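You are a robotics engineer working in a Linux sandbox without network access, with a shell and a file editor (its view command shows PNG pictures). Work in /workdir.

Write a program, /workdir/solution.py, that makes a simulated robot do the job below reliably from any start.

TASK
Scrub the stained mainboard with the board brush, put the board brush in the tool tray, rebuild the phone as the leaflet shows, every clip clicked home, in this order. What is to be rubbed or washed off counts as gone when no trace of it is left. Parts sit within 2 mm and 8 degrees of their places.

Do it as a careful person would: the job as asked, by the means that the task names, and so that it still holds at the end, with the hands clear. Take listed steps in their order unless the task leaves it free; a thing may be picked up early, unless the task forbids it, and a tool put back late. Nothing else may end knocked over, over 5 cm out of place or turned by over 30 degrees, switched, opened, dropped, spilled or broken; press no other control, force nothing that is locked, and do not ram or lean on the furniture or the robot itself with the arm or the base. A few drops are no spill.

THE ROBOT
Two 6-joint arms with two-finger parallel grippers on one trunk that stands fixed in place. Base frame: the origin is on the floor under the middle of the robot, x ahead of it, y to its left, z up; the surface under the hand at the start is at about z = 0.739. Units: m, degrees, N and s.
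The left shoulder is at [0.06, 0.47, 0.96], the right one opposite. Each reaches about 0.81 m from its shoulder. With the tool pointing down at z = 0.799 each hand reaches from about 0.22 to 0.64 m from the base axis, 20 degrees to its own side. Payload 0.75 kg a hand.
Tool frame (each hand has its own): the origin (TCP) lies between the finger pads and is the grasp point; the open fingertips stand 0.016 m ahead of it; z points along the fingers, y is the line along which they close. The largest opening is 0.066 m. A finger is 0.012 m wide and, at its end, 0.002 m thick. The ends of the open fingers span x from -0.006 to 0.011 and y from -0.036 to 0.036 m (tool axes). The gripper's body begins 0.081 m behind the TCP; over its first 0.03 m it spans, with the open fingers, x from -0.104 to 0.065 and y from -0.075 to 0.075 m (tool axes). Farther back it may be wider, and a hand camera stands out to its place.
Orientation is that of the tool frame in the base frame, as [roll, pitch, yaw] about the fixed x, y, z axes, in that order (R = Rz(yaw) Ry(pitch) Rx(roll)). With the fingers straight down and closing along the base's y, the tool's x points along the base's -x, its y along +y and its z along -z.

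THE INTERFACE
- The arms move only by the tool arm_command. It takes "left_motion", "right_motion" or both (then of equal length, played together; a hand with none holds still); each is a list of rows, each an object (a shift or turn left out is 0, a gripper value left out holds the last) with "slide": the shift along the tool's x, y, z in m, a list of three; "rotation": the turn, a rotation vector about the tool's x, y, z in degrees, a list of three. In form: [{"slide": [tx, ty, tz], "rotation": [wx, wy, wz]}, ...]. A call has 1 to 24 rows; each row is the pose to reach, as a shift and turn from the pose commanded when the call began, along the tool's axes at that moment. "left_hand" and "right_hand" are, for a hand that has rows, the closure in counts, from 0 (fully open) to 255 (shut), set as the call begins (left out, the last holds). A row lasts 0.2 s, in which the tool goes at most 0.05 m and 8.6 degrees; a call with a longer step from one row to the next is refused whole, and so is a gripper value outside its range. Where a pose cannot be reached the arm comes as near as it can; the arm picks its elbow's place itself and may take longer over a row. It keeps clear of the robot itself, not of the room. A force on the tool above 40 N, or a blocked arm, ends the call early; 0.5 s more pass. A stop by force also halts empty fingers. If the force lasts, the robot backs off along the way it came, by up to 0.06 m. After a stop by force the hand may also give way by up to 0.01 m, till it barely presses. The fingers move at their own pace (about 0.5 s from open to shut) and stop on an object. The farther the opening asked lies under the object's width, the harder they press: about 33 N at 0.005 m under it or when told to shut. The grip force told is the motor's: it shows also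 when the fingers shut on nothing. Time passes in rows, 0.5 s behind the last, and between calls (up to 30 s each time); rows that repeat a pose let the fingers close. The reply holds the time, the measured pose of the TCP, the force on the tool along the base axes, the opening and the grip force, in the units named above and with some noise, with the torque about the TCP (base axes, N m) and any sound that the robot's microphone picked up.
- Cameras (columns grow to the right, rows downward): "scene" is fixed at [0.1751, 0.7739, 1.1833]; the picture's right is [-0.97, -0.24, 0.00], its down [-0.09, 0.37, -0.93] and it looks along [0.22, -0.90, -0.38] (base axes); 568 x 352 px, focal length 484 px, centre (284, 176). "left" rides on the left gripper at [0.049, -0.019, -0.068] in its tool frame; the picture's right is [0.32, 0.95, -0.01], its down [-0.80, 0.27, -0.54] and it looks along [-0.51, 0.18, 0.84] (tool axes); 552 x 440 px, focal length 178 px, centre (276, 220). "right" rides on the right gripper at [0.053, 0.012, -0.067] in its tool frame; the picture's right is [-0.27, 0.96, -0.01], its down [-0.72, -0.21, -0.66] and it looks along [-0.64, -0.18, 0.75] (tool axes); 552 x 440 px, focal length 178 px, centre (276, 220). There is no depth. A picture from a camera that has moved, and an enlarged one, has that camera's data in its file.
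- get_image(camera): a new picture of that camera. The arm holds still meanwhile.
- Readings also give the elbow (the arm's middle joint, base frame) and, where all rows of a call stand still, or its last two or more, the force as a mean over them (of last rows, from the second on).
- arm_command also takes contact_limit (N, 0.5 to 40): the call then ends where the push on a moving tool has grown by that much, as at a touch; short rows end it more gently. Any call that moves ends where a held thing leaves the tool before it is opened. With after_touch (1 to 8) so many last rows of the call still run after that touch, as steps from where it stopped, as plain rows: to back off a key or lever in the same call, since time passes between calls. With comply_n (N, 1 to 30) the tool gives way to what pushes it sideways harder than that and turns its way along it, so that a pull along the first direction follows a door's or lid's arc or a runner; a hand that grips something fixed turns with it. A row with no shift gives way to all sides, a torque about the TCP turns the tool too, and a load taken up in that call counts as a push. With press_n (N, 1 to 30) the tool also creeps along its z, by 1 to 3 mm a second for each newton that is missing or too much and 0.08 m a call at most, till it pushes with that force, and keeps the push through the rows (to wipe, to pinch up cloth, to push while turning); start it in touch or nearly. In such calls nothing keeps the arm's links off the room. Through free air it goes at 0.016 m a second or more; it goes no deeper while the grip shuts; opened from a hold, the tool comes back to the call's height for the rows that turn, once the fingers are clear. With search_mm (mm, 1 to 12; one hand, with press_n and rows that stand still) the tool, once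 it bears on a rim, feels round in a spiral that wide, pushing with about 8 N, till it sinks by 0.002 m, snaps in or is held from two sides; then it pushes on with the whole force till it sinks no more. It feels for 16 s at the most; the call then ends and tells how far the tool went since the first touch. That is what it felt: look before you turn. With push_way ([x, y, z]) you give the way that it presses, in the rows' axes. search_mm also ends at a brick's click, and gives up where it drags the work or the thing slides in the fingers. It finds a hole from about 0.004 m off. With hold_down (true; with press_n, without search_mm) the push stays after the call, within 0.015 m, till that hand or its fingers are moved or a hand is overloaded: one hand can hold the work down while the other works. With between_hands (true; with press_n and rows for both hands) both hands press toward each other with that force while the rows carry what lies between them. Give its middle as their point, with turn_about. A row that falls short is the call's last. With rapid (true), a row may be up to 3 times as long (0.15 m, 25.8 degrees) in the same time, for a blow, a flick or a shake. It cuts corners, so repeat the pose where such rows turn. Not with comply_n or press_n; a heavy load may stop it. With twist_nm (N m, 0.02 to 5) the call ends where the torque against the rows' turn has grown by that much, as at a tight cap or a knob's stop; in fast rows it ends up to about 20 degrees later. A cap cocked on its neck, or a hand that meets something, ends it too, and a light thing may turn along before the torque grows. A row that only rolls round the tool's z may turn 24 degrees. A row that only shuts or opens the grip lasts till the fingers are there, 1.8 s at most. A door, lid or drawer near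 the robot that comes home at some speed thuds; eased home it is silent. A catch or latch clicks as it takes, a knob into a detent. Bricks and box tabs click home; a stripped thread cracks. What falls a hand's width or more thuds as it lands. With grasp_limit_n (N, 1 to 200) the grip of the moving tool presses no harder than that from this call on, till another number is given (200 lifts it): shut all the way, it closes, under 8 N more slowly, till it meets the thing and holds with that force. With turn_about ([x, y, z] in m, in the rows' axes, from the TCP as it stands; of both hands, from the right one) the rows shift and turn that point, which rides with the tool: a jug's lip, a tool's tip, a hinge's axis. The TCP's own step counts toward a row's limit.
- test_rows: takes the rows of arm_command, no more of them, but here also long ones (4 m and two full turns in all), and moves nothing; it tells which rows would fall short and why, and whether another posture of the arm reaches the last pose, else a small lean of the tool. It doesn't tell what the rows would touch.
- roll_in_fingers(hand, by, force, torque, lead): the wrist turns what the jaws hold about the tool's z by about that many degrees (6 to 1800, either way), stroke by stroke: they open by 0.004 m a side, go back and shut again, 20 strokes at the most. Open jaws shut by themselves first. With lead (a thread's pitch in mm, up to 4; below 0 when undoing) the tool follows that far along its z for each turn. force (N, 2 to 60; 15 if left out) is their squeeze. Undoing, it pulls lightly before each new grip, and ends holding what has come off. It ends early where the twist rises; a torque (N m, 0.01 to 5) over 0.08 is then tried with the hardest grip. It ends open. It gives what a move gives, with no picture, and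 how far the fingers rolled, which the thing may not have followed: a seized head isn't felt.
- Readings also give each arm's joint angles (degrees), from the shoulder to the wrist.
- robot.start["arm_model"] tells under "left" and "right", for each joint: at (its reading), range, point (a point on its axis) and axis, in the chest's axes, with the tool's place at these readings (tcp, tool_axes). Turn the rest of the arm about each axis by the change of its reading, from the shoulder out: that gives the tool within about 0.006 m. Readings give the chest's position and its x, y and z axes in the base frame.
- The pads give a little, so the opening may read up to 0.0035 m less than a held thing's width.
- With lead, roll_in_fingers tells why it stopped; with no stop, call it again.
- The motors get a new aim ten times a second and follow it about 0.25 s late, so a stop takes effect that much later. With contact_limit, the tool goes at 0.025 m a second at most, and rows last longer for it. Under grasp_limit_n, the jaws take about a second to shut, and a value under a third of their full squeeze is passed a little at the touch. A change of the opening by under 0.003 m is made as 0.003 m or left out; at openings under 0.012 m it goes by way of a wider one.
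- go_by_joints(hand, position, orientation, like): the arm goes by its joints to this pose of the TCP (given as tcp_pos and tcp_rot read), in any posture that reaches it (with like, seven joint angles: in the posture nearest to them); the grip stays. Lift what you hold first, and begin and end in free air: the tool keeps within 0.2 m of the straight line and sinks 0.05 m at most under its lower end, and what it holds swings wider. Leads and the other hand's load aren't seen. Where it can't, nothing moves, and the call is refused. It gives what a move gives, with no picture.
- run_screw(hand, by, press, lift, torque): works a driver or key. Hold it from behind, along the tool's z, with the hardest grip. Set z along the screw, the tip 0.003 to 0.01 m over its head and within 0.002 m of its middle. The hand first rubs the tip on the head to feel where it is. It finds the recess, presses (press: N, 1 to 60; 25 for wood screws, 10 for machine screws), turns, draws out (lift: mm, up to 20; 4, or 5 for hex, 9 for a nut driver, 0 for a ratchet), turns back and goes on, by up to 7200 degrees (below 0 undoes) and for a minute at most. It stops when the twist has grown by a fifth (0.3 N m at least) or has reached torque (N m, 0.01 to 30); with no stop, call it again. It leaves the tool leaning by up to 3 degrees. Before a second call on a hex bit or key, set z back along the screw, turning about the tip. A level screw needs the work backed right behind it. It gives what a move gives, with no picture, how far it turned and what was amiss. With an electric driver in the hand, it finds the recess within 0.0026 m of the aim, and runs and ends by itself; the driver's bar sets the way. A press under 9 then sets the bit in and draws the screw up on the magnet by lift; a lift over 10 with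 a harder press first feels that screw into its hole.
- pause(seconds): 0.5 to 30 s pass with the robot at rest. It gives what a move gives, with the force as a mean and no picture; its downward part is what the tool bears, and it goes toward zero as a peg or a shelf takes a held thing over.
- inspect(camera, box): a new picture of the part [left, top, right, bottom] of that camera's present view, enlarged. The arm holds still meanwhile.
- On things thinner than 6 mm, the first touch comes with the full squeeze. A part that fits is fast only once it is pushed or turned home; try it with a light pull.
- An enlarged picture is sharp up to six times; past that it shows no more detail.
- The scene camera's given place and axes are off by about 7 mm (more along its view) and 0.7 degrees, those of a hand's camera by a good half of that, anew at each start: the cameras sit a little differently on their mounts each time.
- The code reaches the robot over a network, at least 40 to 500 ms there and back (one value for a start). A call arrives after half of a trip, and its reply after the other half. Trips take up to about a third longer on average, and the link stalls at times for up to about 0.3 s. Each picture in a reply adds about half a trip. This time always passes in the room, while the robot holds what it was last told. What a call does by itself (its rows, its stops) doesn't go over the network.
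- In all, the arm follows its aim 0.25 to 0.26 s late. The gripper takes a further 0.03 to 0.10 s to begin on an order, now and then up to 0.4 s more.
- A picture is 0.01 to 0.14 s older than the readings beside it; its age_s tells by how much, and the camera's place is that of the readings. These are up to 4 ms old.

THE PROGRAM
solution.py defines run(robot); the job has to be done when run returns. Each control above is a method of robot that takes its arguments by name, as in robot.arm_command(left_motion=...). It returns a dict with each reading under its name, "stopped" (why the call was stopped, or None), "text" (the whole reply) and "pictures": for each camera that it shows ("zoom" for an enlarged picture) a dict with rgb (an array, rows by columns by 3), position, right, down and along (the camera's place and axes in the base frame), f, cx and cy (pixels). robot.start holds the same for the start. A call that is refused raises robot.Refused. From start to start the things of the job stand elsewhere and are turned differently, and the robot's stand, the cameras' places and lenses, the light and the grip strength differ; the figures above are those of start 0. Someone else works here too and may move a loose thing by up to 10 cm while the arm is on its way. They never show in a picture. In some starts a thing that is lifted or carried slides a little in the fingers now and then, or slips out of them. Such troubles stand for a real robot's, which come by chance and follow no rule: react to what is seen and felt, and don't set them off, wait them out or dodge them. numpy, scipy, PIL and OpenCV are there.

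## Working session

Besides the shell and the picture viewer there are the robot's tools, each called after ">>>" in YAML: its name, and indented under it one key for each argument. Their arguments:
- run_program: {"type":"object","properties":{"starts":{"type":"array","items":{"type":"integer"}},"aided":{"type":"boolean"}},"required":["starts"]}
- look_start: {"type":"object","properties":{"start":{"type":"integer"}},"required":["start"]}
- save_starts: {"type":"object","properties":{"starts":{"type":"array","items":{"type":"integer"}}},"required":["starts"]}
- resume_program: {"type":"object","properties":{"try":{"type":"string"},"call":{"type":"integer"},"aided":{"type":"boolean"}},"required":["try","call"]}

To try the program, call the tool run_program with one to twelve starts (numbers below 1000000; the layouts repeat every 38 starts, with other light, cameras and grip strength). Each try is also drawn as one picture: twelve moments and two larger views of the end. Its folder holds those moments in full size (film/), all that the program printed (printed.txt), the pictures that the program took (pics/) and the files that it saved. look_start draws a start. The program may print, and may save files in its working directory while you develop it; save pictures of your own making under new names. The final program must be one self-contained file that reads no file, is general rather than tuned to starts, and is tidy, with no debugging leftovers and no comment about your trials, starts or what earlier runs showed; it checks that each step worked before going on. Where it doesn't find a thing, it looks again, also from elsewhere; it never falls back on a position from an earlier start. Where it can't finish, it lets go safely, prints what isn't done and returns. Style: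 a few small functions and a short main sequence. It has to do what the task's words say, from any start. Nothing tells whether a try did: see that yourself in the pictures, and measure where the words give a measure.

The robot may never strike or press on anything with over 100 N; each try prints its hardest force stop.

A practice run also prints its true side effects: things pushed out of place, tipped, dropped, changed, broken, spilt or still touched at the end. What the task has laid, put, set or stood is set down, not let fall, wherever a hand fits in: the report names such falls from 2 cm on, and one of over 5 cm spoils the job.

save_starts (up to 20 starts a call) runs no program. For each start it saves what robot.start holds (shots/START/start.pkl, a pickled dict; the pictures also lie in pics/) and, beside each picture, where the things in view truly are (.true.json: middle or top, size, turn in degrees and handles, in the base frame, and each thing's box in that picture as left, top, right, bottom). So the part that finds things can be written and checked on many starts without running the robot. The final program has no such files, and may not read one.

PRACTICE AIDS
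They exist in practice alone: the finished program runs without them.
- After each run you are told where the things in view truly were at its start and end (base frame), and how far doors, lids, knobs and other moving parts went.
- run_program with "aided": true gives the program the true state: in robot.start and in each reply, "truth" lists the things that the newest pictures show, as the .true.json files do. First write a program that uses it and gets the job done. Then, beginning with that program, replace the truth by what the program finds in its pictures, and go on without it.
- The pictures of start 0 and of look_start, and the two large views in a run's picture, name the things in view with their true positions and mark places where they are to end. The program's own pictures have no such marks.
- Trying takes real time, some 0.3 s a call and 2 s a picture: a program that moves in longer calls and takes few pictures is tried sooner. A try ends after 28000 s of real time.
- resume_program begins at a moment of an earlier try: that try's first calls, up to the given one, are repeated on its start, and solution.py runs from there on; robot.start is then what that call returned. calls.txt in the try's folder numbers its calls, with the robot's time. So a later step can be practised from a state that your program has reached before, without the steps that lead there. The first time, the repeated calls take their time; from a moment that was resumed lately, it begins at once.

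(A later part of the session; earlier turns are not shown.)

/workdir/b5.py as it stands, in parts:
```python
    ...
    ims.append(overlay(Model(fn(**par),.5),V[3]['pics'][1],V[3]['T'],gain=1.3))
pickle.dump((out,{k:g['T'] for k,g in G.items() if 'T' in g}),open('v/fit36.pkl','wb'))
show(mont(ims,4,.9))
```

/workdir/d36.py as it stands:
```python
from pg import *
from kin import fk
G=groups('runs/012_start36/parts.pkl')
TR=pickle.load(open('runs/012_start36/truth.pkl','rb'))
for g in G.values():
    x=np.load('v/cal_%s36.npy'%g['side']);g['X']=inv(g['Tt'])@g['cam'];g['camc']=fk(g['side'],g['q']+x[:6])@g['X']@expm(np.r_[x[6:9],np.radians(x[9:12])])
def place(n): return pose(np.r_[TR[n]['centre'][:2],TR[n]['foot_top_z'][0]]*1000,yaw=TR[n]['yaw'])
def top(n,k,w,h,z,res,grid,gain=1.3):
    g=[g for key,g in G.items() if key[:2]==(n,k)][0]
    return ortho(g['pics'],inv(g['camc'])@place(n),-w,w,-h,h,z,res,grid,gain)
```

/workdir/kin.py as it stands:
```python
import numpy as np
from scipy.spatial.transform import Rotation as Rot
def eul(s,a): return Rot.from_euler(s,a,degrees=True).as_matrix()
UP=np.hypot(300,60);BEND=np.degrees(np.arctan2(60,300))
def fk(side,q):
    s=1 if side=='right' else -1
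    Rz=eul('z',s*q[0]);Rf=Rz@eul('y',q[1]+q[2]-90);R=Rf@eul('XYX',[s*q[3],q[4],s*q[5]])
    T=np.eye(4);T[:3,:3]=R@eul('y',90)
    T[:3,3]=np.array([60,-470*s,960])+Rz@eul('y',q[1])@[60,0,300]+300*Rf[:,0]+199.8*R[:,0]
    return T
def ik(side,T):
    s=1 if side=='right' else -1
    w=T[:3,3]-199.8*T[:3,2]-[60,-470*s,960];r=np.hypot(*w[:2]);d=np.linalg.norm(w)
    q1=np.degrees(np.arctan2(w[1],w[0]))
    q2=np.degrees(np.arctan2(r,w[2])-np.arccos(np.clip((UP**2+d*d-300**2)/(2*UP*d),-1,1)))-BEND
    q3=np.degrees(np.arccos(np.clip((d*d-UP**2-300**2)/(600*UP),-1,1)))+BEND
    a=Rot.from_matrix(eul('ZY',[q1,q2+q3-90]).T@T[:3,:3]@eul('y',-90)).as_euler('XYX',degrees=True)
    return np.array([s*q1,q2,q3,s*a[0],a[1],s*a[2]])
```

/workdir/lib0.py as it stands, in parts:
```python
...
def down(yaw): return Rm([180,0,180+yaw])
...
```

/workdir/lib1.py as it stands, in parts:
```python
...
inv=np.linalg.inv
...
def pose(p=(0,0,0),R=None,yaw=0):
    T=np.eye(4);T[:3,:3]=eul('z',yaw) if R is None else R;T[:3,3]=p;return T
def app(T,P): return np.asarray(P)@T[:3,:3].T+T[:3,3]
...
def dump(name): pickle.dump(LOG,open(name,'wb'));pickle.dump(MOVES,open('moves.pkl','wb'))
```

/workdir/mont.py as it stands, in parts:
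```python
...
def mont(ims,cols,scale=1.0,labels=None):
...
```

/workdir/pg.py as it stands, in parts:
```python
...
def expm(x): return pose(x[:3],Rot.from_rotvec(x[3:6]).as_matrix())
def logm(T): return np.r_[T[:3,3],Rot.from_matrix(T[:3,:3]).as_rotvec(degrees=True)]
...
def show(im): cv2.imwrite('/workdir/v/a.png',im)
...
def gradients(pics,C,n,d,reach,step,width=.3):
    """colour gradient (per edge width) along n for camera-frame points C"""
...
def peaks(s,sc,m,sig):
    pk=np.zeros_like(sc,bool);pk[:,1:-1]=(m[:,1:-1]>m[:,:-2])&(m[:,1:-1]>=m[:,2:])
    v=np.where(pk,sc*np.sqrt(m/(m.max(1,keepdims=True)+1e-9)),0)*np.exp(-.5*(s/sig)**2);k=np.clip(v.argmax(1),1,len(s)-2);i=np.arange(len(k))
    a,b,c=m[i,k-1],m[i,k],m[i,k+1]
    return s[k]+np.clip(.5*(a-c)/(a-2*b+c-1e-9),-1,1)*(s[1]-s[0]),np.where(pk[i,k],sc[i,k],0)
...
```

View /workdir/v/a.png

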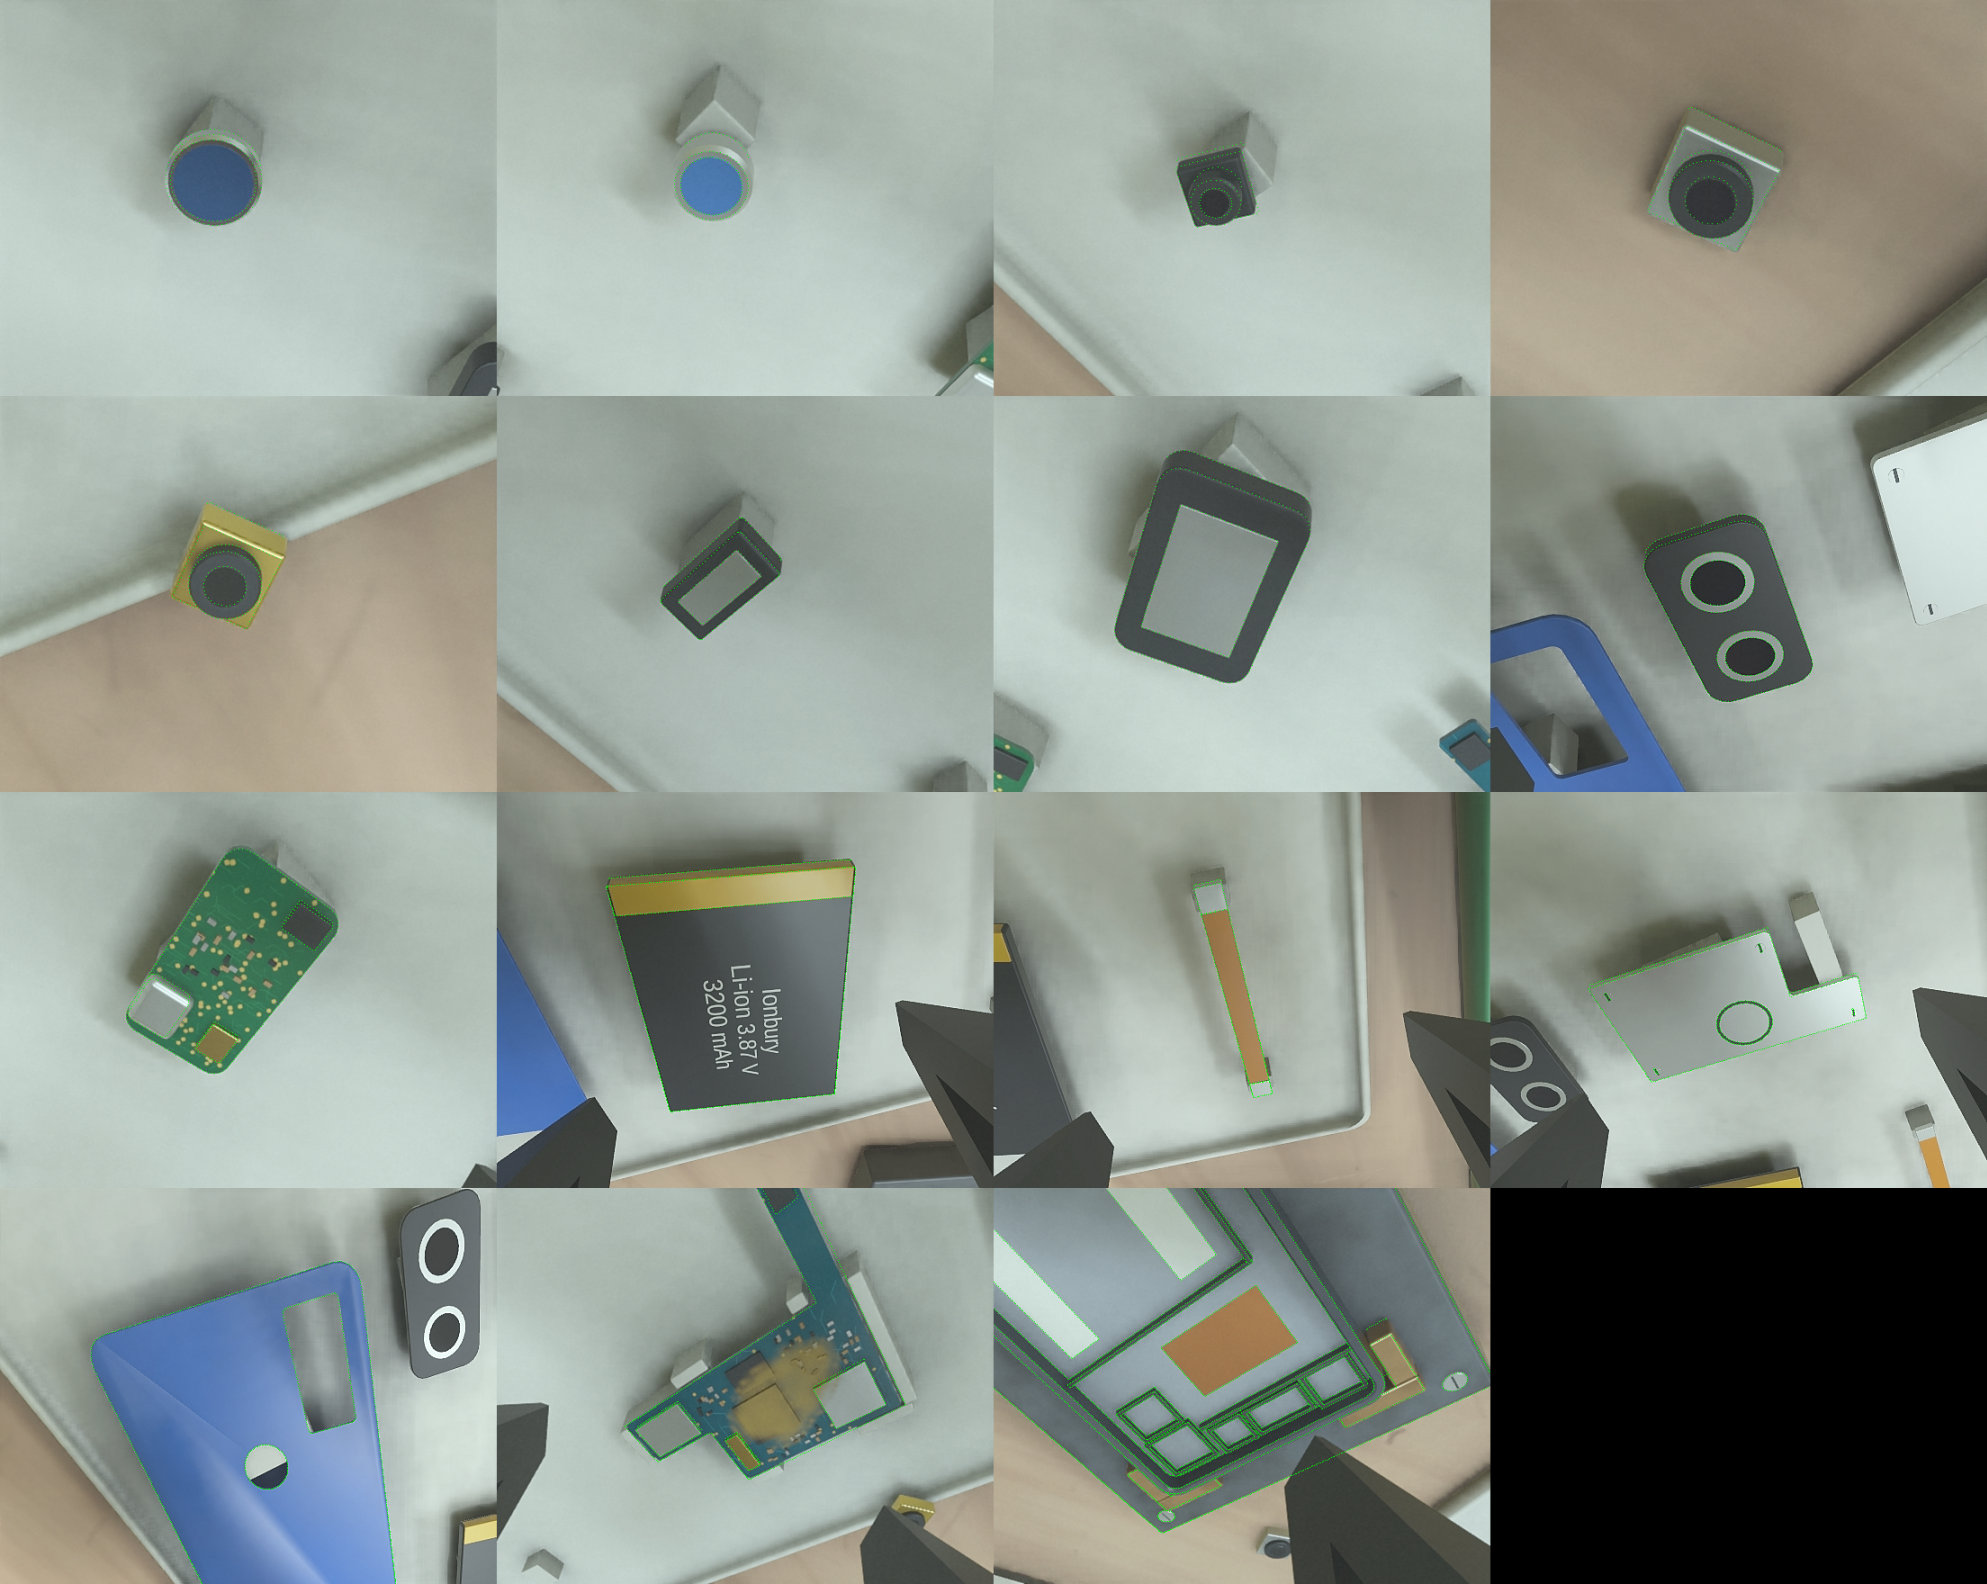

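```bash
cd /workdir && cat > b6.py <<'E'
from d36 import *
from scipy.optimize import least_squares
import sys
par,Ts=pickle.load(open('v/fit36.pkl','rb'))
names=list(par);K=list(Ts)
size={n:max(TR[n]['size'])*1000 for n in names}
def ex(x): return expm(np.r_[x[:3],np.radians(x[3:6])])
NP=30
def cam(x,g):
    q=g['q'];T=fk(g['side'],q);s=np.array([60,470 if g['side']=='left' else -470,960])
    r=np.radians(q)
    dq=x[:6]+x[12:18]*(q-[0,45,50,0,90,0])/57
    dq[1]+=x[24]*np.sin(r[1]+.2);dq[2]+=x[25]*np.sin(r[1]+r[2]);dq[4]+=x[26]*np.sin(r[1]+r[2]+r[4])
    return pose(s)@ex(x[18:24])@pose(-s)@fk(g['side'],q+dq)@g['X']@ex(x[6:12])
def res(x,sig,raw=False):
    out=[]
    for k in K:
        g=G[k];n=k[0];i=names.index(n);o=x[2*NP+7*i:2*NP+7*i+7];a=x[:NP] if k[2]=='left' else x[NP:2*NP]
        P=inv(cam(a,g))@place(n)@ex(o);T=Ts[k]
        zt=par[n].get('h2',par[n].get('h',3.4));c=app(T,[0,0,zt]);p=app(P,[0,0,zt])
        u=c/np.linalg.norm(c);e=p-u*(p@u);rr=p@u-np.linalg.norm(c)*(1+o[6]/100)
        w=logm(inv(T)@P)[3:];L=size[n];W=min(TR[n]['size'][:2])*1000
        v=np.r_[e[:2],rr,w];sg=np.r_[.1,.1,.1+8/L,.05+10/W,.05+10/L,.05+3/L]
        if L<20: sg[3:5]=1e3
        if 'coin' in n or 'finger' in n: sg[5]=1e3
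        out.append(v if raw else v/sg)
    if raw: return np.array(out)
    return np.r_[np.ravel(out),x[:2*NP]/np.tile(sig,2),x[2*NP:]/np.tile([.4,.4,1,.05,.05,.4,5],len(names))]
e=1e-4
for lab,sig in (('offsets',[3]*6+[3]*3+[.4]*3+[e]*18),('+gain',[3]*6+[3]*3+[.4]*3+[1]*6+[e]*12),('+base',[3]*6+[3]*3+[.4]*3+[e]*6+[5]*3+[1]*3+[e]*6),('+grav',[3]*6+[3]*3+[.4]*3+[e]*12+[2]*6),('all',[3]*6+[3]*3+[.4]*3+[1]*6+[5]*3+[1]*3+[2]*6)):
    s=least_squares(res,np.zeros(2*NP+7*len(names)),args=(np.array(sig),),max_nfev=4,method='trf',x_scale='jac')
    print(lab,'cost',s.cost);print(s.x[:2*NP].reshape(2,NP)[:,:27]);r=res(s.x,0,True);print(r.std(0))
for i,n in enumerate(names): print(n,s.x[2*NP+7*i:2*NP+7*i+7],'top z',place(n)[2,3]+s.x[2*NP+7*i+2]+par[n].get('h2',par[n].get('h',3.4)))
print(r[-10:])
pickle.dump({k:cam(s.x[:NP] if k[2]=='left' else s.x[NP:2*NP],g) for k,g in G.items()},open('v/cams36.pkl','wb'))
E
time python3 b6.py
```

```text
offsets cost 63789.23929643911
[[-0.    0.    0.   -0.    0.01  0.01  0.01  0.01  0.   -0.    0.01  0.   -0.   -0.    0.    0.   -0.   -0.   -0.    0.    0.    0.    0.    0.    0.    0.    0.  ]
 [-0.    0.    0.   -0.01  0.01 -0.01 -0.01 -0.03 -0.05  0.01 -0.   -0.01 -0.    0.   -0.   -0.   -0.   -0.   -0.   -0.   -0.   -0.    0.   -0.    0.    0.    0.  ]]
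[2.39 2.31 4.63 1.23 1.27 1.44]
+gain cost 63396.12504196298
[[-0.    0.    0.   -0.    0.    0.01  0.01  0.01  0.   -0.    0.    0.   -0.   -0.    0.    0.01 -0.01 -0.   -0.    0.    0.    0.    0.    0.    0.    0.    0.  ]
 [-0.    0.    0.   -0.01  0.01 -0.01 -0.01 -0.03 -0.04  0.01 -0.   -0.01 -0.01  0.01 -0.   -0.03 -0.01 -0.   -0.   -0.   -0.   -0.    0.   -0.    0.    0.    0.  ]]
[2.37 2.31 4.64 1.22 1.27 1.44]
+base cost 63080.84833076931
[[-0.    0.    0.   -0.    0.    0.01  0.01  0.01  0.   -0.    0.    0.   -0.   -0.    0.    0.   -0.   -0.   -0.02  0.01  0.02  0.    0.    0.    0.    0.    0.  ]
 [-0.    0.    0.   -0.01  0.01 -0.   -0.01 -0.02 -0.04  0.01 -0.   -0.01 -0.    0.   -0.   -0.   -0.   -0.   -0.01 -0.05 -0.02 -0.01  0.   -0.    0.    0.    0.  ]]
[2.36 2.3  4.64 1.23 1.27 1.44]
+grav cost 63486.289441493864
[[-0.    0.    0.   -0.    0.01  0.01  0.01  0.01  0.   -0.    0.    0.   -0.   -0.    0.    0.   -0.   -0.   -0.    0.    0.    0.    0.    0.    0.    0.    0.02]
 [-0.    0.    0.   -0.01  0.01 -0.01 -0.01 -0.03 -0.04  0.01 -0.   -0.01 -0.    0.   -0.   -0.   -0.   -0.   -0.   -0.   -0.   -0.    0.   -0.    0.    0.    0.02]]
[2.38 2.3  4.63 1.22 1.27 1.44]
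all cost 62518.21407707061
[[-0.    0.    0.   -0.    0.    0.01  0.01  0.01  0.   -0.    0.    0.   -0.   -0.    0.    0.01 -0.01 -0.   -0.01  0.01  0.02  0.    0.    0.    0.    0.    0.02]
 [-0.    0.    0.   -0.01  0.01 -0.   -0.01 -0.02 -0.03  0.01 -0.   -0.   -0.    0.01 -0.   -0.02 -0.01 -0.   -0.   -0.04 -0.01 -0.01  0.   -0.    0.    0.    0.02]]
[2.34 2.28 4.64 1.22 1.27 1.44]
fingerprint sensor [ 0.02  0.01 -0.01 -0.    0.    0.   -0.04] top z 758.1640360296071
coin motor [-0.02 -0.01 -0.04  0.   -0.   -0.   -0.1 ] top z 761.5914555108424
selfie camera [-0.   -0.01 -0.01  0.   -0.   -0.02 -0.01] top z 761.3495500587649
main camera [-0.   -0.01 -0.03  0.   -0.   -0.01 -0.07] top z 750.8551173760587
wide camera [ 0.   -0.01 -0.04  0.    0.   -0.02 -0.09] top z 761.2819144637592
earpiece [ 0.01  0.01 -0.02 -0.    0.   -0.01 -0.03] top z 760.2692432320479
loudspeaker [ 0.02  0.01 -0.03 -0.    0.   -0.02 -0.04] top z 761.3879059725956
camera bezel [ 0.03 -0.01  0.02  0.   -0.   -0.01 -0.03] top z 759.0196225123642
charging board [ 0.02  0.01 -0.01  0.    0.   -0.02 -0.01] top z 756.997778173114
flat battery [ 0.04 -0.    0.01 -0.   -0.   -0.01 -0.03] top z 761.0181020303878
link ribbon [ 0.04 -0.    0.    0.   -0.   -0.01 -0.03] top z 758.6092010805066
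board shield [ 0.03 -0.   -0.   -0.   -0.   -0.02 -0.04] top z 758.4826496109605
back cover [ 0.04 -0.02  0.03 -0.   -0.01 -0.01 -0.01] top z 760.0290053295853
stained mainboard [ 0.01  0.02  0.01  0.    0.   -0.02  0.01] top z 757.02426625472
phone frame [-0.02  0.    0.    0.    0.01 -0.01 -0.02] top z 767.4014430232381
[[ 0.54 -3.54 -4.42  0.3   1.97  1.74]
 [ 0.16 -3.14 -5.25  1.08  1.96  2.29]
 [ 0.36 -4.66 -4.35  0.34  1.48  1.45]
 [ 0.29 -4.59 -5.5   0.17  2.21  1.66]
 [ 2.16 -2.78 -4.61 -0.57  2.03  1.16]
 [ 2.42 -3.11 -5.23  4.47  2.64  1.04]
 [ 1.47 -3.24 -5.8  -0.27  1.64  1.6 ]
 [ 2.04 -2.66 -4.87  0.05  1.55  1.04]
 [ 3.63 -3.33 -1.   -0.3   2.27  0.61]
 [ 5.98 -4.22 -4.39  1.15 -1.75  0.87]]
real	1m24.208s
user	1m22.371s
sys	0m0.200s
```

```bash
cd /workdir && mkdir -p src && cat > src/a_math.py <<'E'
import cv2
import numpy as np
from numpy.linalg import inv, norm
from scipy.ndimage import gaussian_filter1d
from scipy.spatial.transform import Rotation

# ---------------------------------------------------------------- geometry
# Lengths are in mm, angles in degrees, poses are 4 x 4 matrices.

X, Y, Z = np.eye(3)


def pose(shift=(0, 0, 0), turn=(0, 0, 0)):
    """The pose with this origin and this rotation vector."""
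    T = np.eye(4)
    T[:3, :3] = cv2.Rodrigues(np.radians(np.array(turn, float)))[0]
    T[:3, 3] = shift
    return T


def spin(turn):
    return pose(turn=turn)


def nudge(x):
    return pose(x[:3], x[3:6])


def as_vector(T):
    """Origin and rotation vector of a pose; the inverse of nudge."""
    R = T[:3, :3]
    w = np.array([R[2, 1] - R[1, 2], R[0, 2] - R[2, 0], R[1, 0] - R[0, 1]]) / 2
    if np.trace(R) < 0:
        return np.r_[T[:3, 3], Rotation.from_matrix(R).as_rotvec(degrees=True)]
    angle = np.arctan2(norm(w), (np.trace(R) - 1) / 2)
    return np.concatenate([T[:3, 3], np.degrees(w / np.sinc(angle / np.pi))])


def apply(T, points):
    return np.asarray(points) @ T[:3, :3].T + T[:3, 3]


def unit(v):
    return v / np.maximum(norm(v, axis=-1, keepdims=True), 1e-9)


def heading(v):
    return np.degrees(np.arctan2(v[1], v[0]))


def wrap(angle, period=360):
    return (angle + period / 2) % period - period / 2


def tilt(T):
    return np.degrees(np.arccos(np.clip(T[2, 2], -1, 1)))


def level(T):
    """The same pose with its z upright."""
    return pose(T[:3, 3], heading(T[:, 0]) * Z)


def between(A, B, t):
    """The pose at the fraction t of the straight way from A to B."""
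    return A @ nudge(t * as_vector(inv(A) @ B))


def adjoint(T):
    """Turns a small motion in the axes of T into the same motion in the outer axes."""
    A = np.zeros((6, 6))
    A[:3, :3] = A[3:, 3:] = T[:3, :3]
    A[:3, 3:] = np.radians(np.cross(T[:3, 3], T[:3, :3].T).T)
    return A


# -------------------------------------------------------------- kinematics

SHOULDER = {"left": np.array([60., 470, 960]), "right": np.array([60., -470, 960])}
MIRROR = {"left": np.array([-1, 1, 1, -1, 1, -1]), "right": np.ones(6)}
AXES = np.array([Z, Y, Y, X, Y, X])
HAND_LENGTH = 199.8
LINKS = [pose(), pose([60, 0, 300], -90 * Y), pose(300 * X), pose(), pose(), pose(HAND_LENGTH * X, 90 * Y)]


def chain(side, q):
    """The frames of the six joints and of the tool."""
    frames = [pose(SHOULDER[side])]
    for angle, axis, link in zip(q * MIRROR[side], AXES, LINKS):
        frames.append(frames[-1] @ spin(angle * axis) @ link)
    return frames


def forward(side, q):
    return chain(side, q)[-1]


def jacobian(side, q):
    """The tool's motion, in its own axes, for one degree of each joint."""
    frames = np.array(chain(side, q))
    frames = inv(frames[-1]) @ frames[:-1]
    axes = np.einsum("jab,jb->ja", frames[:, :3, :3], AXES * MIRROR[side][:, None])
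    return np.c_[np.radians(np.cross(frames[:, :3, 3], axes)), axes].T


def inverse(side, T):
    """The joint angles for a tool pose, with the elbow up and the wrist bent down."""
    upper, crook = np.hypot(300, 60), np.arctan2(60, 300)
    wrist = T[:3, 3] - HAND_LENGTH * T[:3, 2] - SHOULDER[side]
    span = norm(wrist)
    lift = np.arccos(wrist[2] / span) - np.arccos(min(1, (span ** 2 + 60 ** 2) / (2 * upper * span))) - crook
    elbow = np.arccos(np.clip((span ** 2 - upper ** 2 - 300 ** 2) / (600 * upper), -1, 1)) + crook
    R = inv(spin(heading(wrist) * Z) @ spin((np.degrees(lift + elbow) - 90) * Y)) @ T @ spin(-90 * Y)
    bends = np.arctan2(R[1, 0], -R[2, 0]), np.arccos(np.clip(R[0, 0], -1, 1)), np.arctan2(R[0, 1], R[0, 2])
    return np.r_[heading(wrist), np.degrees([lift, elbow, *bends])] * MIRROR[side]
E
python3 - <<'E'
import sys,time;sys.path.insert(0,'/workdir/src')
from a_math import *
from kin import fk
np.set_printoptions(precision=3,suppress=True)
for s in ('left','right'):
    q=np.array([20,40,60,10,70,-100.]);print(abs(forward(s,q)-fk(s,q)).max(),inverse(s,forward(s,q)))
    print(abs(np.array([as_vector(inv(forward(s,q))@forward(s,q+e*1e-3))*1e3 for e in np.eye(6)]).T-jacobian(s,q)).max())
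T=pose([10,20,30],[20,30,40]);x=np.arange(6)*1e-3;print(as_vector(T@nudge(x)@inv(T))*1e3,adjoint(T)@x*1e3)
t=time.time()
for i in range(1000): forward(s,q)
print(time.time()-t)
E
cd /workdir; python3 - <<'E'
s=open('b6.py').read()
s=s.replace("import sys\n","import sys\nsys.path.insert(0,'src')\nfrom a_math import forward as fk,nudge as ex,as_vector as logm,pose as pz\nPL={n:place(n) for n in TR if 'yaw' in TR[n]};place=PL.get\n").replace("def ex(x): return expm(np.r_[x[:3],np.radians(x[3:6])])\n","").replace("pose(s)","pz(s)").replace("pose(-s)","pz(-s)")
s=s.replace("e=1e-4\n","""e=1e-3
class S: pass
JJ=[]
def least_squares(f,x,args,**k):
    one=np.ones(NP)
    if not JJ: r=f(x,one);JJ.append(np.array([(f(x+d*1e-3,one)-r)*1e3 for d in np.eye(len(x))]).T)
    J=JJ[0].copy();n=6*len(K);J[n:n+2*NP]/=np.tile(args[0],2)[:,None]
    for it in range(12):
        r=f(x,*args);w=np.ones(len(r))
        if it>3: w[:n]=1/np.sqrt(1+(r[:n]/3)**2)
        x=x-np.linalg.lstsq(J*w[:,None],r*w,rcond=None)[0]
    s=S();s.x=x;s.cost=np.log1p((r/3)**2).sum()*9;return s
""")
open('b6.py','w').write(s)
E
time python3 b6.py
```

```text
1.1368683772161603e-13 [  20.   40.   60.   10.   70. -100.]
8.505017713267282e-05
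1.1368683772161603e-13 [  20.   40.   60.   10.   70. -100.]
8.505017713267282e-05
[0.102 1.004 1.907 2.694 4.272 4.949] [0.102 1.004 1.907 2.694 4.272 4.949]
0.07381272315979004
offsets cost 1338.6642110934877
[[-0.66  0.36 -0.69  1.46  1.37  0.03  1.45  1.76 -1.24 -0.09 -0.33 -0.31 -0.   -0.    0.    0.   -0.   -0.    0.    0.   -0.   -0.   -0.    0.   -0.   -0.    0.  ]
 [ 0.13  0.56 -0.91 -1.26  1.49 -0.56  0.31  0.53 -3.81  0.42 -0.05 -0.04 -0.   -0.    0.    0.   -0.   -0.    0.    0.   -0.   -0.   -0.    0.   -0.   -0.    0.  ]]
[0.23 0.28 1.93 0.77 0.53 1.4 ]
+gain cost 1169.0659540309764
[[-0.61  0.18 -0.67  1.52  1.07 -0.17  1.28  0.38  0.31 -0.12 -0.27 -0.28 -0.18 -0.13  0.04 -0.32 -0.3  -0.01  0.    0.    0.   -0.   -0.    0.   -0.   -0.    0.  ]
 [ 0.54  1.1  -1.55 -1.37  1.71 -0.55  0.23  1.57 -5.17  0.37 -0.03 -0.02 -0.53  0.24  0.44  0.06  0.21 -0.01  0.    0.    0.   -0.   -0.    0.   -0.    0.   -0.  ]]
[0.23 0.28 1.94 0.75 0.5  1.38]
+base cost 1106.4903647338688
[[-0.36  0.11 -0.1   1.54  1.13  0.25  1.08  0.96  0.08 -0.13 -0.2  -0.2  -0.    0.    0.   -0.   -0.   -0.    3.64  1.98 -1.57 -0.3  -0.04  0.04 -0.   -0.   -0.  ]
 [ 0.21  0.56 -0.55 -1.28  1.55 -0.64  0.09  0.68 -3.32  0.42 -0.02  0.   -0.   -0.    0.   -0.    0.   -0.    2.63  1.75  0.55 -0.05 -0.18  0.02 -0.   -0.   -0.  ]]
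[0.21 0.29 1.92 0.78 0.57 1.4 ]
+grav cost 1250.0069823114684
[[-0.71  0.46 -0.66  1.55  1.2  -0.11  1.21  0.83 -0.3  -0.11 -0.25 -0.24 -0.   -0.    0.   -0.   -0.   -0.    0.    0.   -0.   -0.   -0.    0.   -0.36  0.13  0.4 ]
 [ 0.16  0.85 -0.23 -1.35  1.7  -0.47  0.15  0.42 -3.86  0.37 -0.02 -0.03 -0.   -0.    0.    0.   -0.   -0.    0.    0.    0.   -0.   -0.    0.   -0.05 -1.15  0.2 ]]
[0.24 0.27 1.95 0.75 0.51 1.39]
all cost 1034.4073727609157
[[-0.35 -0.5   2.83  1.52  0.74  0.29  1.05  0.06  0.86 -0.09 -0.17 -0.21  0.13  0.56 -0.68 -0.36 -0.3  -0.01  6.48  1.13 -1.55 -0.1   0.25  0.04 -0.52 -1.91  0.06]
 [ 0.53  0.8   0.63 -1.24  1.42 -0.49  0.02  0.33 -3.73  0.38  0.01  0.01 -0.29  0.2  -0.11 -0.3   0.27 -0.01  3.65  0.45  1.83 -0.23 -0.01  0.06 -0.66 -0.98  0.12]]
[0.19 0.22 1.92 0.75 0.55 1.39]
fingerprint sensor [-0.64  0.7   0.08 -0.   -0.    0.   -3.57] top z 758.253927723642
coin motor [ -0.31   0.15  -1.01  -0.    -0.     0.   -11.18] top z 760.618140165368
selfie camera [ 0.18  0.11  0.24 -0.    0.   -0.47 -1.72] top z 761.5974622881541
main camera [-0.42  0.35 -0.95 -0.   -0.   -0.24 -6.95] top z 749.940123203034
wide camera [-0.71 -0.08 -1.6   0.   -0.   -0.44 -9.09] top z 759.7268276658406
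earpiece [-0.02 -0.15 -0.16  0.    0.    0.08 -2.7 ] top z 760.128375267717
loudspeaker [-0.12  0.64 -0.19 -0.01 -0.01 -0.02 -3.67] top z 761.2227342944417
camera bezel [ 0.31  0.05 -0.06  0.    0.02  0.19 -0.49] top z 758.9413174424469
charging board [ 0.1  -0.35  2.04 -0.01 -0.01 -0.34 -2.6 ] top z 759.043417965993
flat battery [-0.13 -0.3  -0.07 -0.   -0.02  0.02 -0.67] top z 760.9360427832195
link ribbon [-0.42 -0.21 -0.53 -0.    0.02  0.4  -0.36] top z 758.077485413688
board shield [-0.12  0.5  -0.48 -0.   -0.   -0.13 -0.99] top z 758.0069656019299
back cover [ 0.06 -0.15  2.06 -0.01 -0.06  0.35  0.58] top z 762.0637015697758
stained mainboard [0.18 0.31 1.46 0.05 0.03 0.17 0.06] top z 758.4718901365343
phone frame [-0.07 -0.07 -0.84 -0.06 -0.06 -0.25 -0.42] top z 766.5624028398553
[[ 0.03 -0.1   0.3  -0.35  0.03  0.04]
 [-0.1   0.04  0.06  0.34  0.12  0.14]
 [ 0.15 -0.18  0.62 -0.15 -0.5  -0.04]
 [ 0.07  0.01 -0.19  0.08  0.02  0.  ]
 [ 0.04 -0.09  0.1  -0.12  0.01 -0.01]
 [-0.03 -0.03 -0.78  4.58  0.68  0.01]
 [ 0.03 -0.09 -0.44 -0.39 -0.37  0.02]
 [ 0.1   0.11 -0.23  0.02 -0.47 -0.11]
 [-0.   -0.12  0.09 -0.18  0.1   0.04]
 [ 0.08  0.08  0.12 -0.07 -0.01  0.07]]
real	0m6.252s
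user	0m7.711s
sys	0m0.152s
```

```bash
cd /workdir
cat > b7.py <<'E'
from d36 import *
ims=[]
for side in('left','right'):
    ims+=[G['fingers',128,side]['pics'][0]['rgb'],G['fingers',128,side]['pics'][1]['rgb'],G['fingers',224,side]['pics'][1]['rgb']]
show(mont([(255*(i[...,::-1]/255)**.7).astype(np.uint8) for i in ims],3))
E
python3 b7.py
```

```text
(no output)
```

View /workdir/v/a.png

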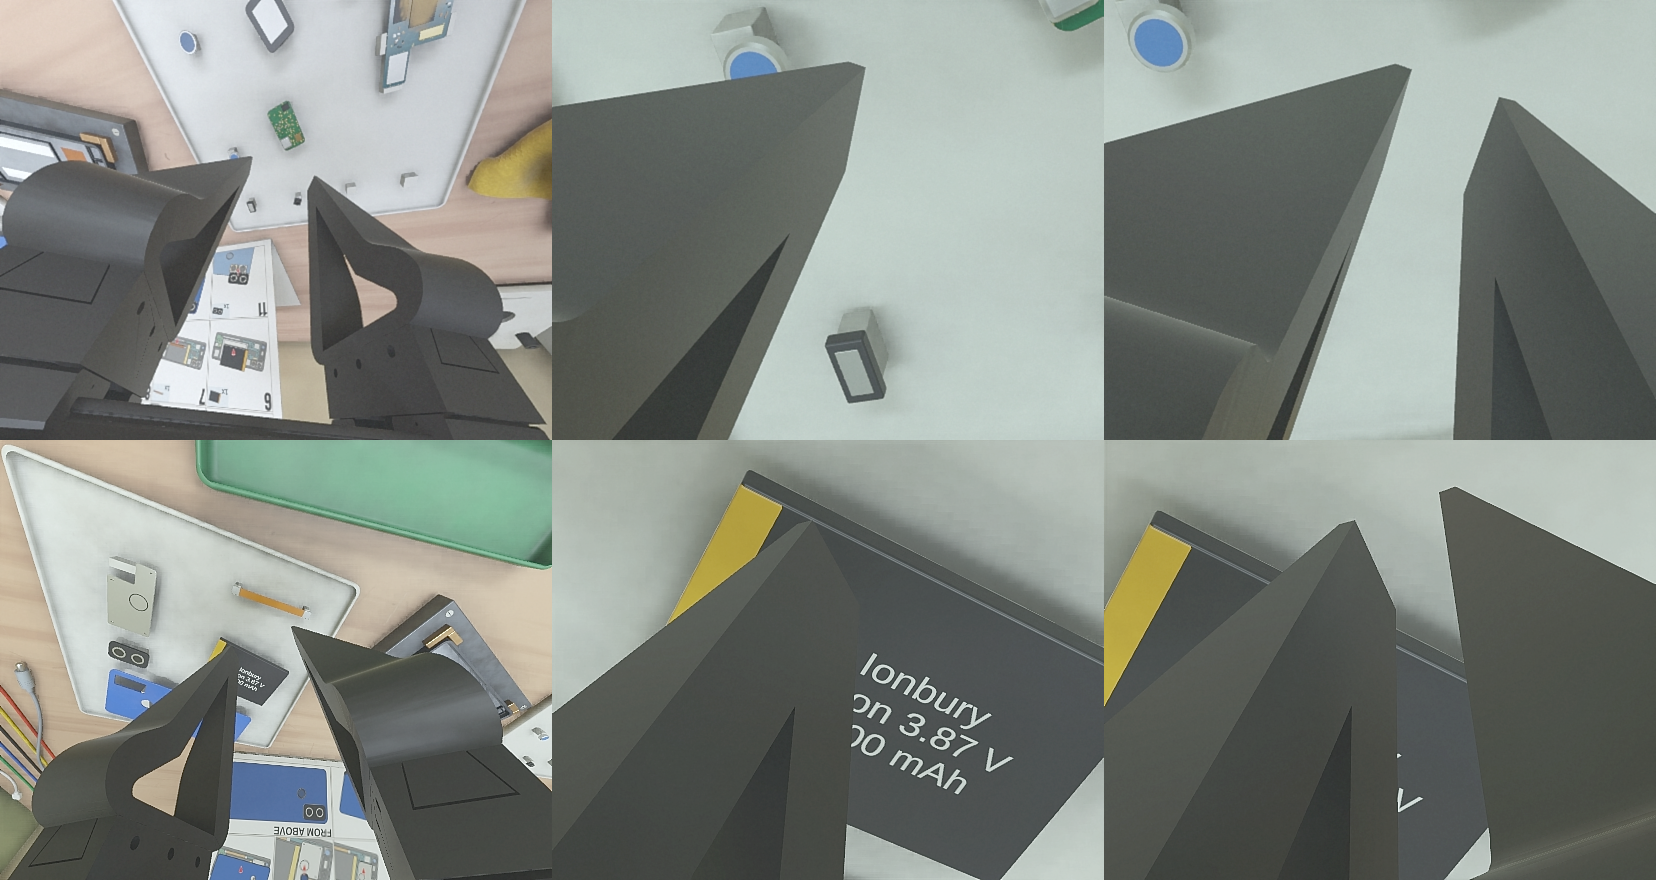

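```bash
cd /workdir && cat > b8.py <<'E'
from d36 import *
import sys
def ex(x): return expm(np.r_[x[:3],np.radians(x[3:6])])
names='xa za xb zb t xo zo fx fy bx by ox oy o0 o64 o128 o192 o224 o255'.split()
p0=np.array([8.5,17,-1.3,16.8,1.4,8.5,17,.19,.1,-.34,.1,.19,.46,0,0,0,0,0,0]);sp=np.array([2,2,2,2,1,2,2,.2,.2,.2,.2,.2,.2,.01,.05,.05,.05,.5,.5])
he={'left':np.array([1.2,.8,-.2,-.1,-.22,-.22]),'right':np.array([.1,.5,-3.7,.4,0,0])}
GS=(0,64,128,192,224,255)
def edges(p,g,s):
    xa,za,xb,zb,t,xo,zo,fx,fy,bx,by,ox,oy=p[:13];o=33*(1-g/255)+p[13+GS.index(g)]/2
    A=np.array([xa,0,za]);B=np.array([xb,0,zb]);O=np.array([xo,t,zo])
    E=np.array([[O,O+16*np.array([ox,oy,-1])],[A,O],[A,A+16*np.array([fx,fy,-1])],[A,B],[B,B+16*np.array([bx,by,-1])]])
    return (E+[0,o,0])*[1,s,1]
x=np.r_[p0,he['left'],he['right']]
def pts(x,side,g,s):
    E=app(inv(G['fingers',g,side]['X']@ex(x[19:25] if side=='left' else x[25:])),edges(x,g,s));return E
for r in (3,2,1.5,1,.7,.5,.4,.3,.3):
    J=[];Ee=[];W=[];lab=[]
    for side in he:
      for g in GS:
        for s in(-1,1):
            E=pts(x,side,g,s);dE=np.array([(pts(x+d*1e-3,side,g,s)-E)*1e3 for d in np.eye(len(x))])
            for k,(a,b) in enumerate(E):
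                n=np.cross(a,b);n/=np.linalg.norm(n);d=E.reshape(-1,3)@n
                if d.min()<-.05 and d.max()>.05 or g==255 and k>1: continue
                if d.sum()>0: n=-n
                t=np.linspace(.12,.88,12)[:,None] if k!=1 else np.linspace(.4,.6,4)[:,None]
                C=a+t*(b-a);N=np.tile(n,(len(C),1))
                ss,gr,F,lin=gradients(G['fingers',g,side]['pics'][1:],C,N,np.tile((b-a)/np.linalg.norm(b-a),(len(C),1)),r,max(.04,r/12),.15)
                m=np.maximum(gr.sum(2),0);e,w=peaks(ss,m*m/(m*m+.3),np.maximum(lin.sum(2),0),r/1.5)
                J.append((1-t)*(dE[:,k,0]@n)+t*(dE[:,k,1]@n));Ee.append(e);W.append(w*(F>0));lab+=[(side,g,s,k)]*len(e)
    J,e,w=map(np.concatenate,(J,Ee,W));P=1/np.r_[sp,[1,1,1.5,.15,.15,.4]*2]**2;dx=np.zeros(len(x))
    for _ in range(6):
        Wt=w/(1+((e-J@dx)/(r/3))**2)**2/(r/3)**2
        dx=np.linalg.solve(J.T@(J*Wt[:,None])+np.diag(P),J.T@(Wt*e)-P*(x-np.r_[p0,he['left'],he['right']]))
    x+=dx
print(np.sqrt((Wt*(e-J@dx)**2).sum()/Wt.sum()));print(', '.join('%s=%.3f'%kv for kv in zip(names,x)));print(x[19:25]-he['left'],x[25:]-he['right'])
res=e-J@dx
for side in he:
  for g in GS:
    print(side,g,G['fingers',g,side]['open'],' '.join('%d%s:%5.2f'%(k,'-+'[s>0],np.median(res[[l==(side,g,s,k) for l in lab]])) for s in(-1,1) for k in range(5) if (side,g,s,k) in lab))
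E
python3 b8.py
```

```text
0.0449979011642449
xa=8.466, za=18.344, xb=-2.142, zb=18.414, t=1.929, xo=8.829, zo=16.218, fx=0.129, fy=0.085, bx=-0.285, by=0.071, ox=0.201, oy=0.435, o0=0.003, o64=-0.087, o128=-0.015, o192=-0.048, o224=-0.001, o255=-1.670
[ 0.08  0.23 -1.05  0.01 -0.09 -0.25] [-0.29  0.11  0.09  0.08  0.18  0.16]
left 0 66.0 0-: 0.01 1-: 0.10 3-: 0.00 4-:-0.02 0+: 0.01 1+: 0.08 3+:-0.03 4+:-0.13
left 64 49.0 0-: 0.03 1-: 0.12 3-: 0.10 4-: 0.03 0+: 0.02 1+: 0.10 3+: 0.18 4+: 0.01
left 128 33.0 0-: 0.03 1-:-0.11 3-:-0.24 4-:-0.27 0+:-0.20 1+:-0.14 3+: 0.07 4+: 0.02
left 192 16.0 0-:-0.03 1-:-0.11 3-:-0.02 4-:-0.12 0+:-0.27 1+:-0.22 3+: 0.27 4+: 0.24
left 224 8.1 0-: 0.01 1-: 0.05 3-: 0.23 4-: 0.09 0+:-0.04 1+:-0.05 3+:-0.02 4+:-0.20
left 255 0.0 0-:-0.15 1-:-0.03 0+:-0.23 1+:-0.05
right 0 66.0 0-:-0.01 1-: 0.05 3-:-0.01 4-:-0.04 0+:-0.04 1+:-0.03 3+:-0.01 4+:-0.01
right 64 49.0 0-: 0.01 1-: 0.08 3-: 0.00 4-: 0.16 0+: 0.03 1+: 0.11 3+: 0.18 4+: 0.11
right 128 33.0 0-:-0.04 1-: 0.26 3-:-0.27 4-:-0.06 0+: 0.08 1+:-0.02 3+: 0.01 4+:-0.09
right 192 16.0 0-:-0.01 1-:-0.19 3-: 0.19 4-: 0.13 0+:-0.03 1+:-0.12 2+: 0.03
right 224 8.1 0-: 0.16 1-:-0.20 3-: 0.02 4-:-0.03 0+: 0.02 1+:-0.13 2+: 0.00
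right 255 0.0 0-:-0.16 1-: 0.06 0+:-0.00 1+: 0.08
```

```bash
cd /workdir && cat >> d36.py <<'E'
for side in('left','right'):
    gs=[g for g in G.values() if g['side']==side];X0=gs[0]['X'];d=np.array([logm(inv(X0)@g['X']) for g in gs]);m=d.mean(0)
    if __name__=='__main__': print(d.std(0),logm(X0))
    for g in gs: g['X']=X0@expm(np.r_[m[:3],np.radians(m[3:])])
E
python3 d36.py; python3 b8.py; python3 b6.py | head -42
```

```text
[0.19 0.18 0.16 0.03 0.04 0.04] [ 49.15 -11.08 -71.71 -32.76 -29.14  69.77]
[0.17 0.17 0.18 0.04 0.05 0.04] [ 52.74  19.27 -67.93 -27.35 -32.98 104.65]
0.03814028882695786
xa=8.209, za=17.939, xb=-1.876, zb=17.876, t=1.515, xo=8.091, zo=18.236, fx=0.123, fy=0.089, bx=-0.328, by=0.086, ox=0.202, oy=0.437, o0=0.007, o64=-0.208, o128=0.064, o192=-0.179, o224=-0.159, o255=-2.293
[-0.05  0.19 -1.35 -0.04 -0.03 -0.18] [-0.17  0.12 -0.47  0.08  0.08  0.06]
left 0 66.0 0-: 0.03 1-:-0.02 3-:-0.08 4-:-0.00 0+: 0.04 1+:-0.01 3+:-0.01 4+:-0.03
left 64 49.0 0-:-0.01 1-: 0.00 3-: 0.10 4-: 0.11 0+:-0.01 1+:-0.02 3+: 0.12 4+: 0.07
left 128 33.0 0-: 0.04 1-: 0.03 3-: 0.00 4-: 0.00 0+: 0.01 1+:-0.04 3+:-0.00 4+:-0.05
left 192 16.0 0-:-0.02 1-: 0.06 3-: 0.14 4-: 0.12 0+:-0.05 1+:-0.04 3+: 0.12 4+: 0.05
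left 224 8.1 0-: 0.03 1-: 0.06 3-: 0.03 4-:-0.00 0+:-0.02 1+:-0.06 3+: 0.01 4+:-0.08
left 255 0.0 0-: 0.00 1-: 0.07 0+:-0.05 1+: 0.03
right 0 66.0 0-: 0.04 1-:-0.02 3-:-0.01 4-: 0.01 0+: 0.03 1+:-0.03 3+:-0.03 4+:-0.00
right 64 49.0 0-:-0.01 1-:-0.03 3-:-0.15 4-: 0.12 0+:-0.04 1+:-0.00 3+: 0.13 4+: 0.12
right 128 33.0 0-: 0.01 1-: 0.27 3-:-0.25 4-:-0.01 0+: 0.03 1+: 0.02 3+: 0.03 4+:-0.01
right 192 16.0 0-: 0.21 1-:-0.06 3-: 0.13 4-: 0.07 0+:-0.04 1+: 0.04 2+: 0.03
right 224 8.1 0-:-0.03 1-:-0.07 3-: 0.02 4-:-0.02 0+: 0.03 1+: 0.04 2+:-0.00
right 255 0.0 0-:-0.05 1-: 0.02 0+: 0.00 1+: 0.05
offsets cost 1362.4382205276243
[[-0.67  0.42 -0.74  1.49  1.44 -0.01  1.45  2.1  -1.64 -0.1  -0.35 -0.33 -0.   -0.    0.    0.   -0.   -0.    0.    0.   -0.   -0.   -0.    0.   -0.   -0.    0.  ]
 [ 0.16  0.53 -0.85 -1.29  1.46 -0.61  0.24  0.39 -3.68  0.4  -0.03 -0.02 -0.   -0.    0.    0.   -0.   -0.    0.    0.   -0.   -0.   -0.    0.   -0.   -0.    0.  ]]
[0.27 0.33 1.96 0.78 0.53 1.4 ]
+gain cost 1179.449192367516
[[-0.63  0.24 -0.72  1.54  1.18 -0.17  1.36  0.66 -0.01 -0.13 -0.31 -0.29 -0.16 -0.09  0.06 -0.3  -0.25 -0.01  0.    0.   -0.   -0.    0.    0.   -0.   -0.    0.  ]
 [ 0.57  1.17 -1.68 -1.41  1.79 -0.61  0.08  1.7  -5.47  0.34 -0.01 -0.   -0.55  0.49  0.61  0.19  0.24 -0.    0.    0.    0.   -0.   -0.    0.   -0.   -0.   -0.  ]]
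[0.25 0.29 1.97 0.75 0.5  1.38]
+base cost 1155.965211244562
[[-0.4   0.08 -0.23  1.54  1.25  0.17  1.11  1.1   0.1  -0.12 -0.22 -0.21 -0.    0.    0.   -0.   -0.   -0.    2.98  1.91 -2.03 -0.28  0.01  0.05 -0.   -0.   -0.  ]
 [ 0.22  0.56 -0.47 -1.34  1.51 -0.58  0.01  0.47 -2.83  0.4  -0.03 -0.01 -0.    0.    0.   -0.   -0.   -0.    2.63  1.88  0.54  0.04 -0.16  0.02  0.   -0.   -0.  ]]
[0.25 0.32 1.95 0.78 0.57 1.39]
+grav cost 1247.5295889537965
[[-0.71  0.42 -0.61  1.56  1.31 -0.13  1.31  1.24 -0.88 -0.13 -0.31 -0.28 -0.   -0.   -0.   -0.   -0.   -0.    0.    0.   -0.   -0.   -0.    0.   -0.21 -0.02  0.33]
 [ 0.19  0.45  0.61 -1.39  1.76 -0.52 -0.01  0.28 -4.21  0.33 -0.    0.01 -0.   -0.    0.    0.   -0.   -0.    0.    0.    0.   -0.   -0.    0.    0.42 -2.11  0.23]]
[0.25 0.29 1.98 0.75 0.51 1.39]
all cost 1061.6206561021395
[[-0.35 -0.65  3.23  1.55  0.73  0.23  1.06  0.    1.02 -0.11 -0.19 -0.18  0.08  0.43 -0.83 -0.33 -0.37 -0.01  5.96  1.29 -1.36 -0.06  0.32  0.04 -0.39 -2.35  0.07]
 [ 0.54  0.09  1.9  -1.3   1.4  -0.45 -0.12  0.47 -3.92  0.36  0.02  0.03 -0.31 -0.04 -0.36 -0.13  0.09 -0.01  3.6   0.57  0.84 -0.24  0.16  0.06 -0.07 -2.25 -0.07]]
[0.24 0.27 1.94 0.75 0.56 1.38]
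fingerprint sensor [-0.58  0.73  0.25 -0.   -0.    0.   -3.68] top z 758.4240333448494
coin motor [ -0.37   0.17  -0.82  -0.    -0.     0.   -11.39] top z 760.8089790161731
selfie camera [ 0.24  0.2   0.68 -0.    0.   -0.54 -2.16] top z 762.0399488401796
main camera [-0.46  0.46 -1.13 -0.   -0.   -0.29 -6.8 ] top z 749.7579107561711
wide camera [-0.66 -0.12 -1.45  0.   -0.   -0.52 -9.23] top z 759.881594990501
earpiece [-0.12 -0.33  0.08  0.   -0.    0.01 -2.98] top z 760.3663558056863
loudspeaker [-0.01  0.67 -0.17 -0.01 -0.01 -0.07 -3.81] top z 761.2498401617463
camera bezel [ 0.34  0.06 -0.27  0.    0.02  0.18 -0.52] top z 758.729200444053
charging board [ 0.02 -0.39  1.96 -0.01 -0.01 -0.39 -2.59] top z 758.9696786289481
flat battery [-0.04 -0.31 -0.32 -0.   -0.02 -0.03 -0.7 ] top z 760.6861060358165
link ribbon [-0.33 -0.19 -0.74 -0.    0.02  0.35 -0.28] top z 757.8679180763073
board shield [-0.18  0.61 -0.71 -0.   -0.   -0.16 -1.03] top z 757.7735628048029
back cover [ 0.08 -0.35  1.58 -0.02 -0.06  0.32  0.67] top z 761.5793873515887
stained mainboard [0.26 0.43 1.62 0.05 0.02 0.14 0.01] top z 758.6341635905355
phone frame [ 0.12  0.03 -0.55 -0.06 -0.08 -0.32 -0.75] top z 766.8541374434985
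[[ 0.   -0.    0.15 -0.4   0.05  0.03]
 [ 0.07  0.11 -0.04  0.26  0.13  0.09]
 [ 0.1  -0.22  0.34 -0.23 -0.4  -0.02]
 [-0.09 -0.05 -0.22  0.02  0.04  0.01]
 [-0.03  0.08  0.06 -0.11 -0.08 -0.05]
 [-0.23  0.05 -0.91  4.56  0.62  0.01]
 [ 0.1  -0.06 -0.52 -0.42 -0.44  0.05]
```

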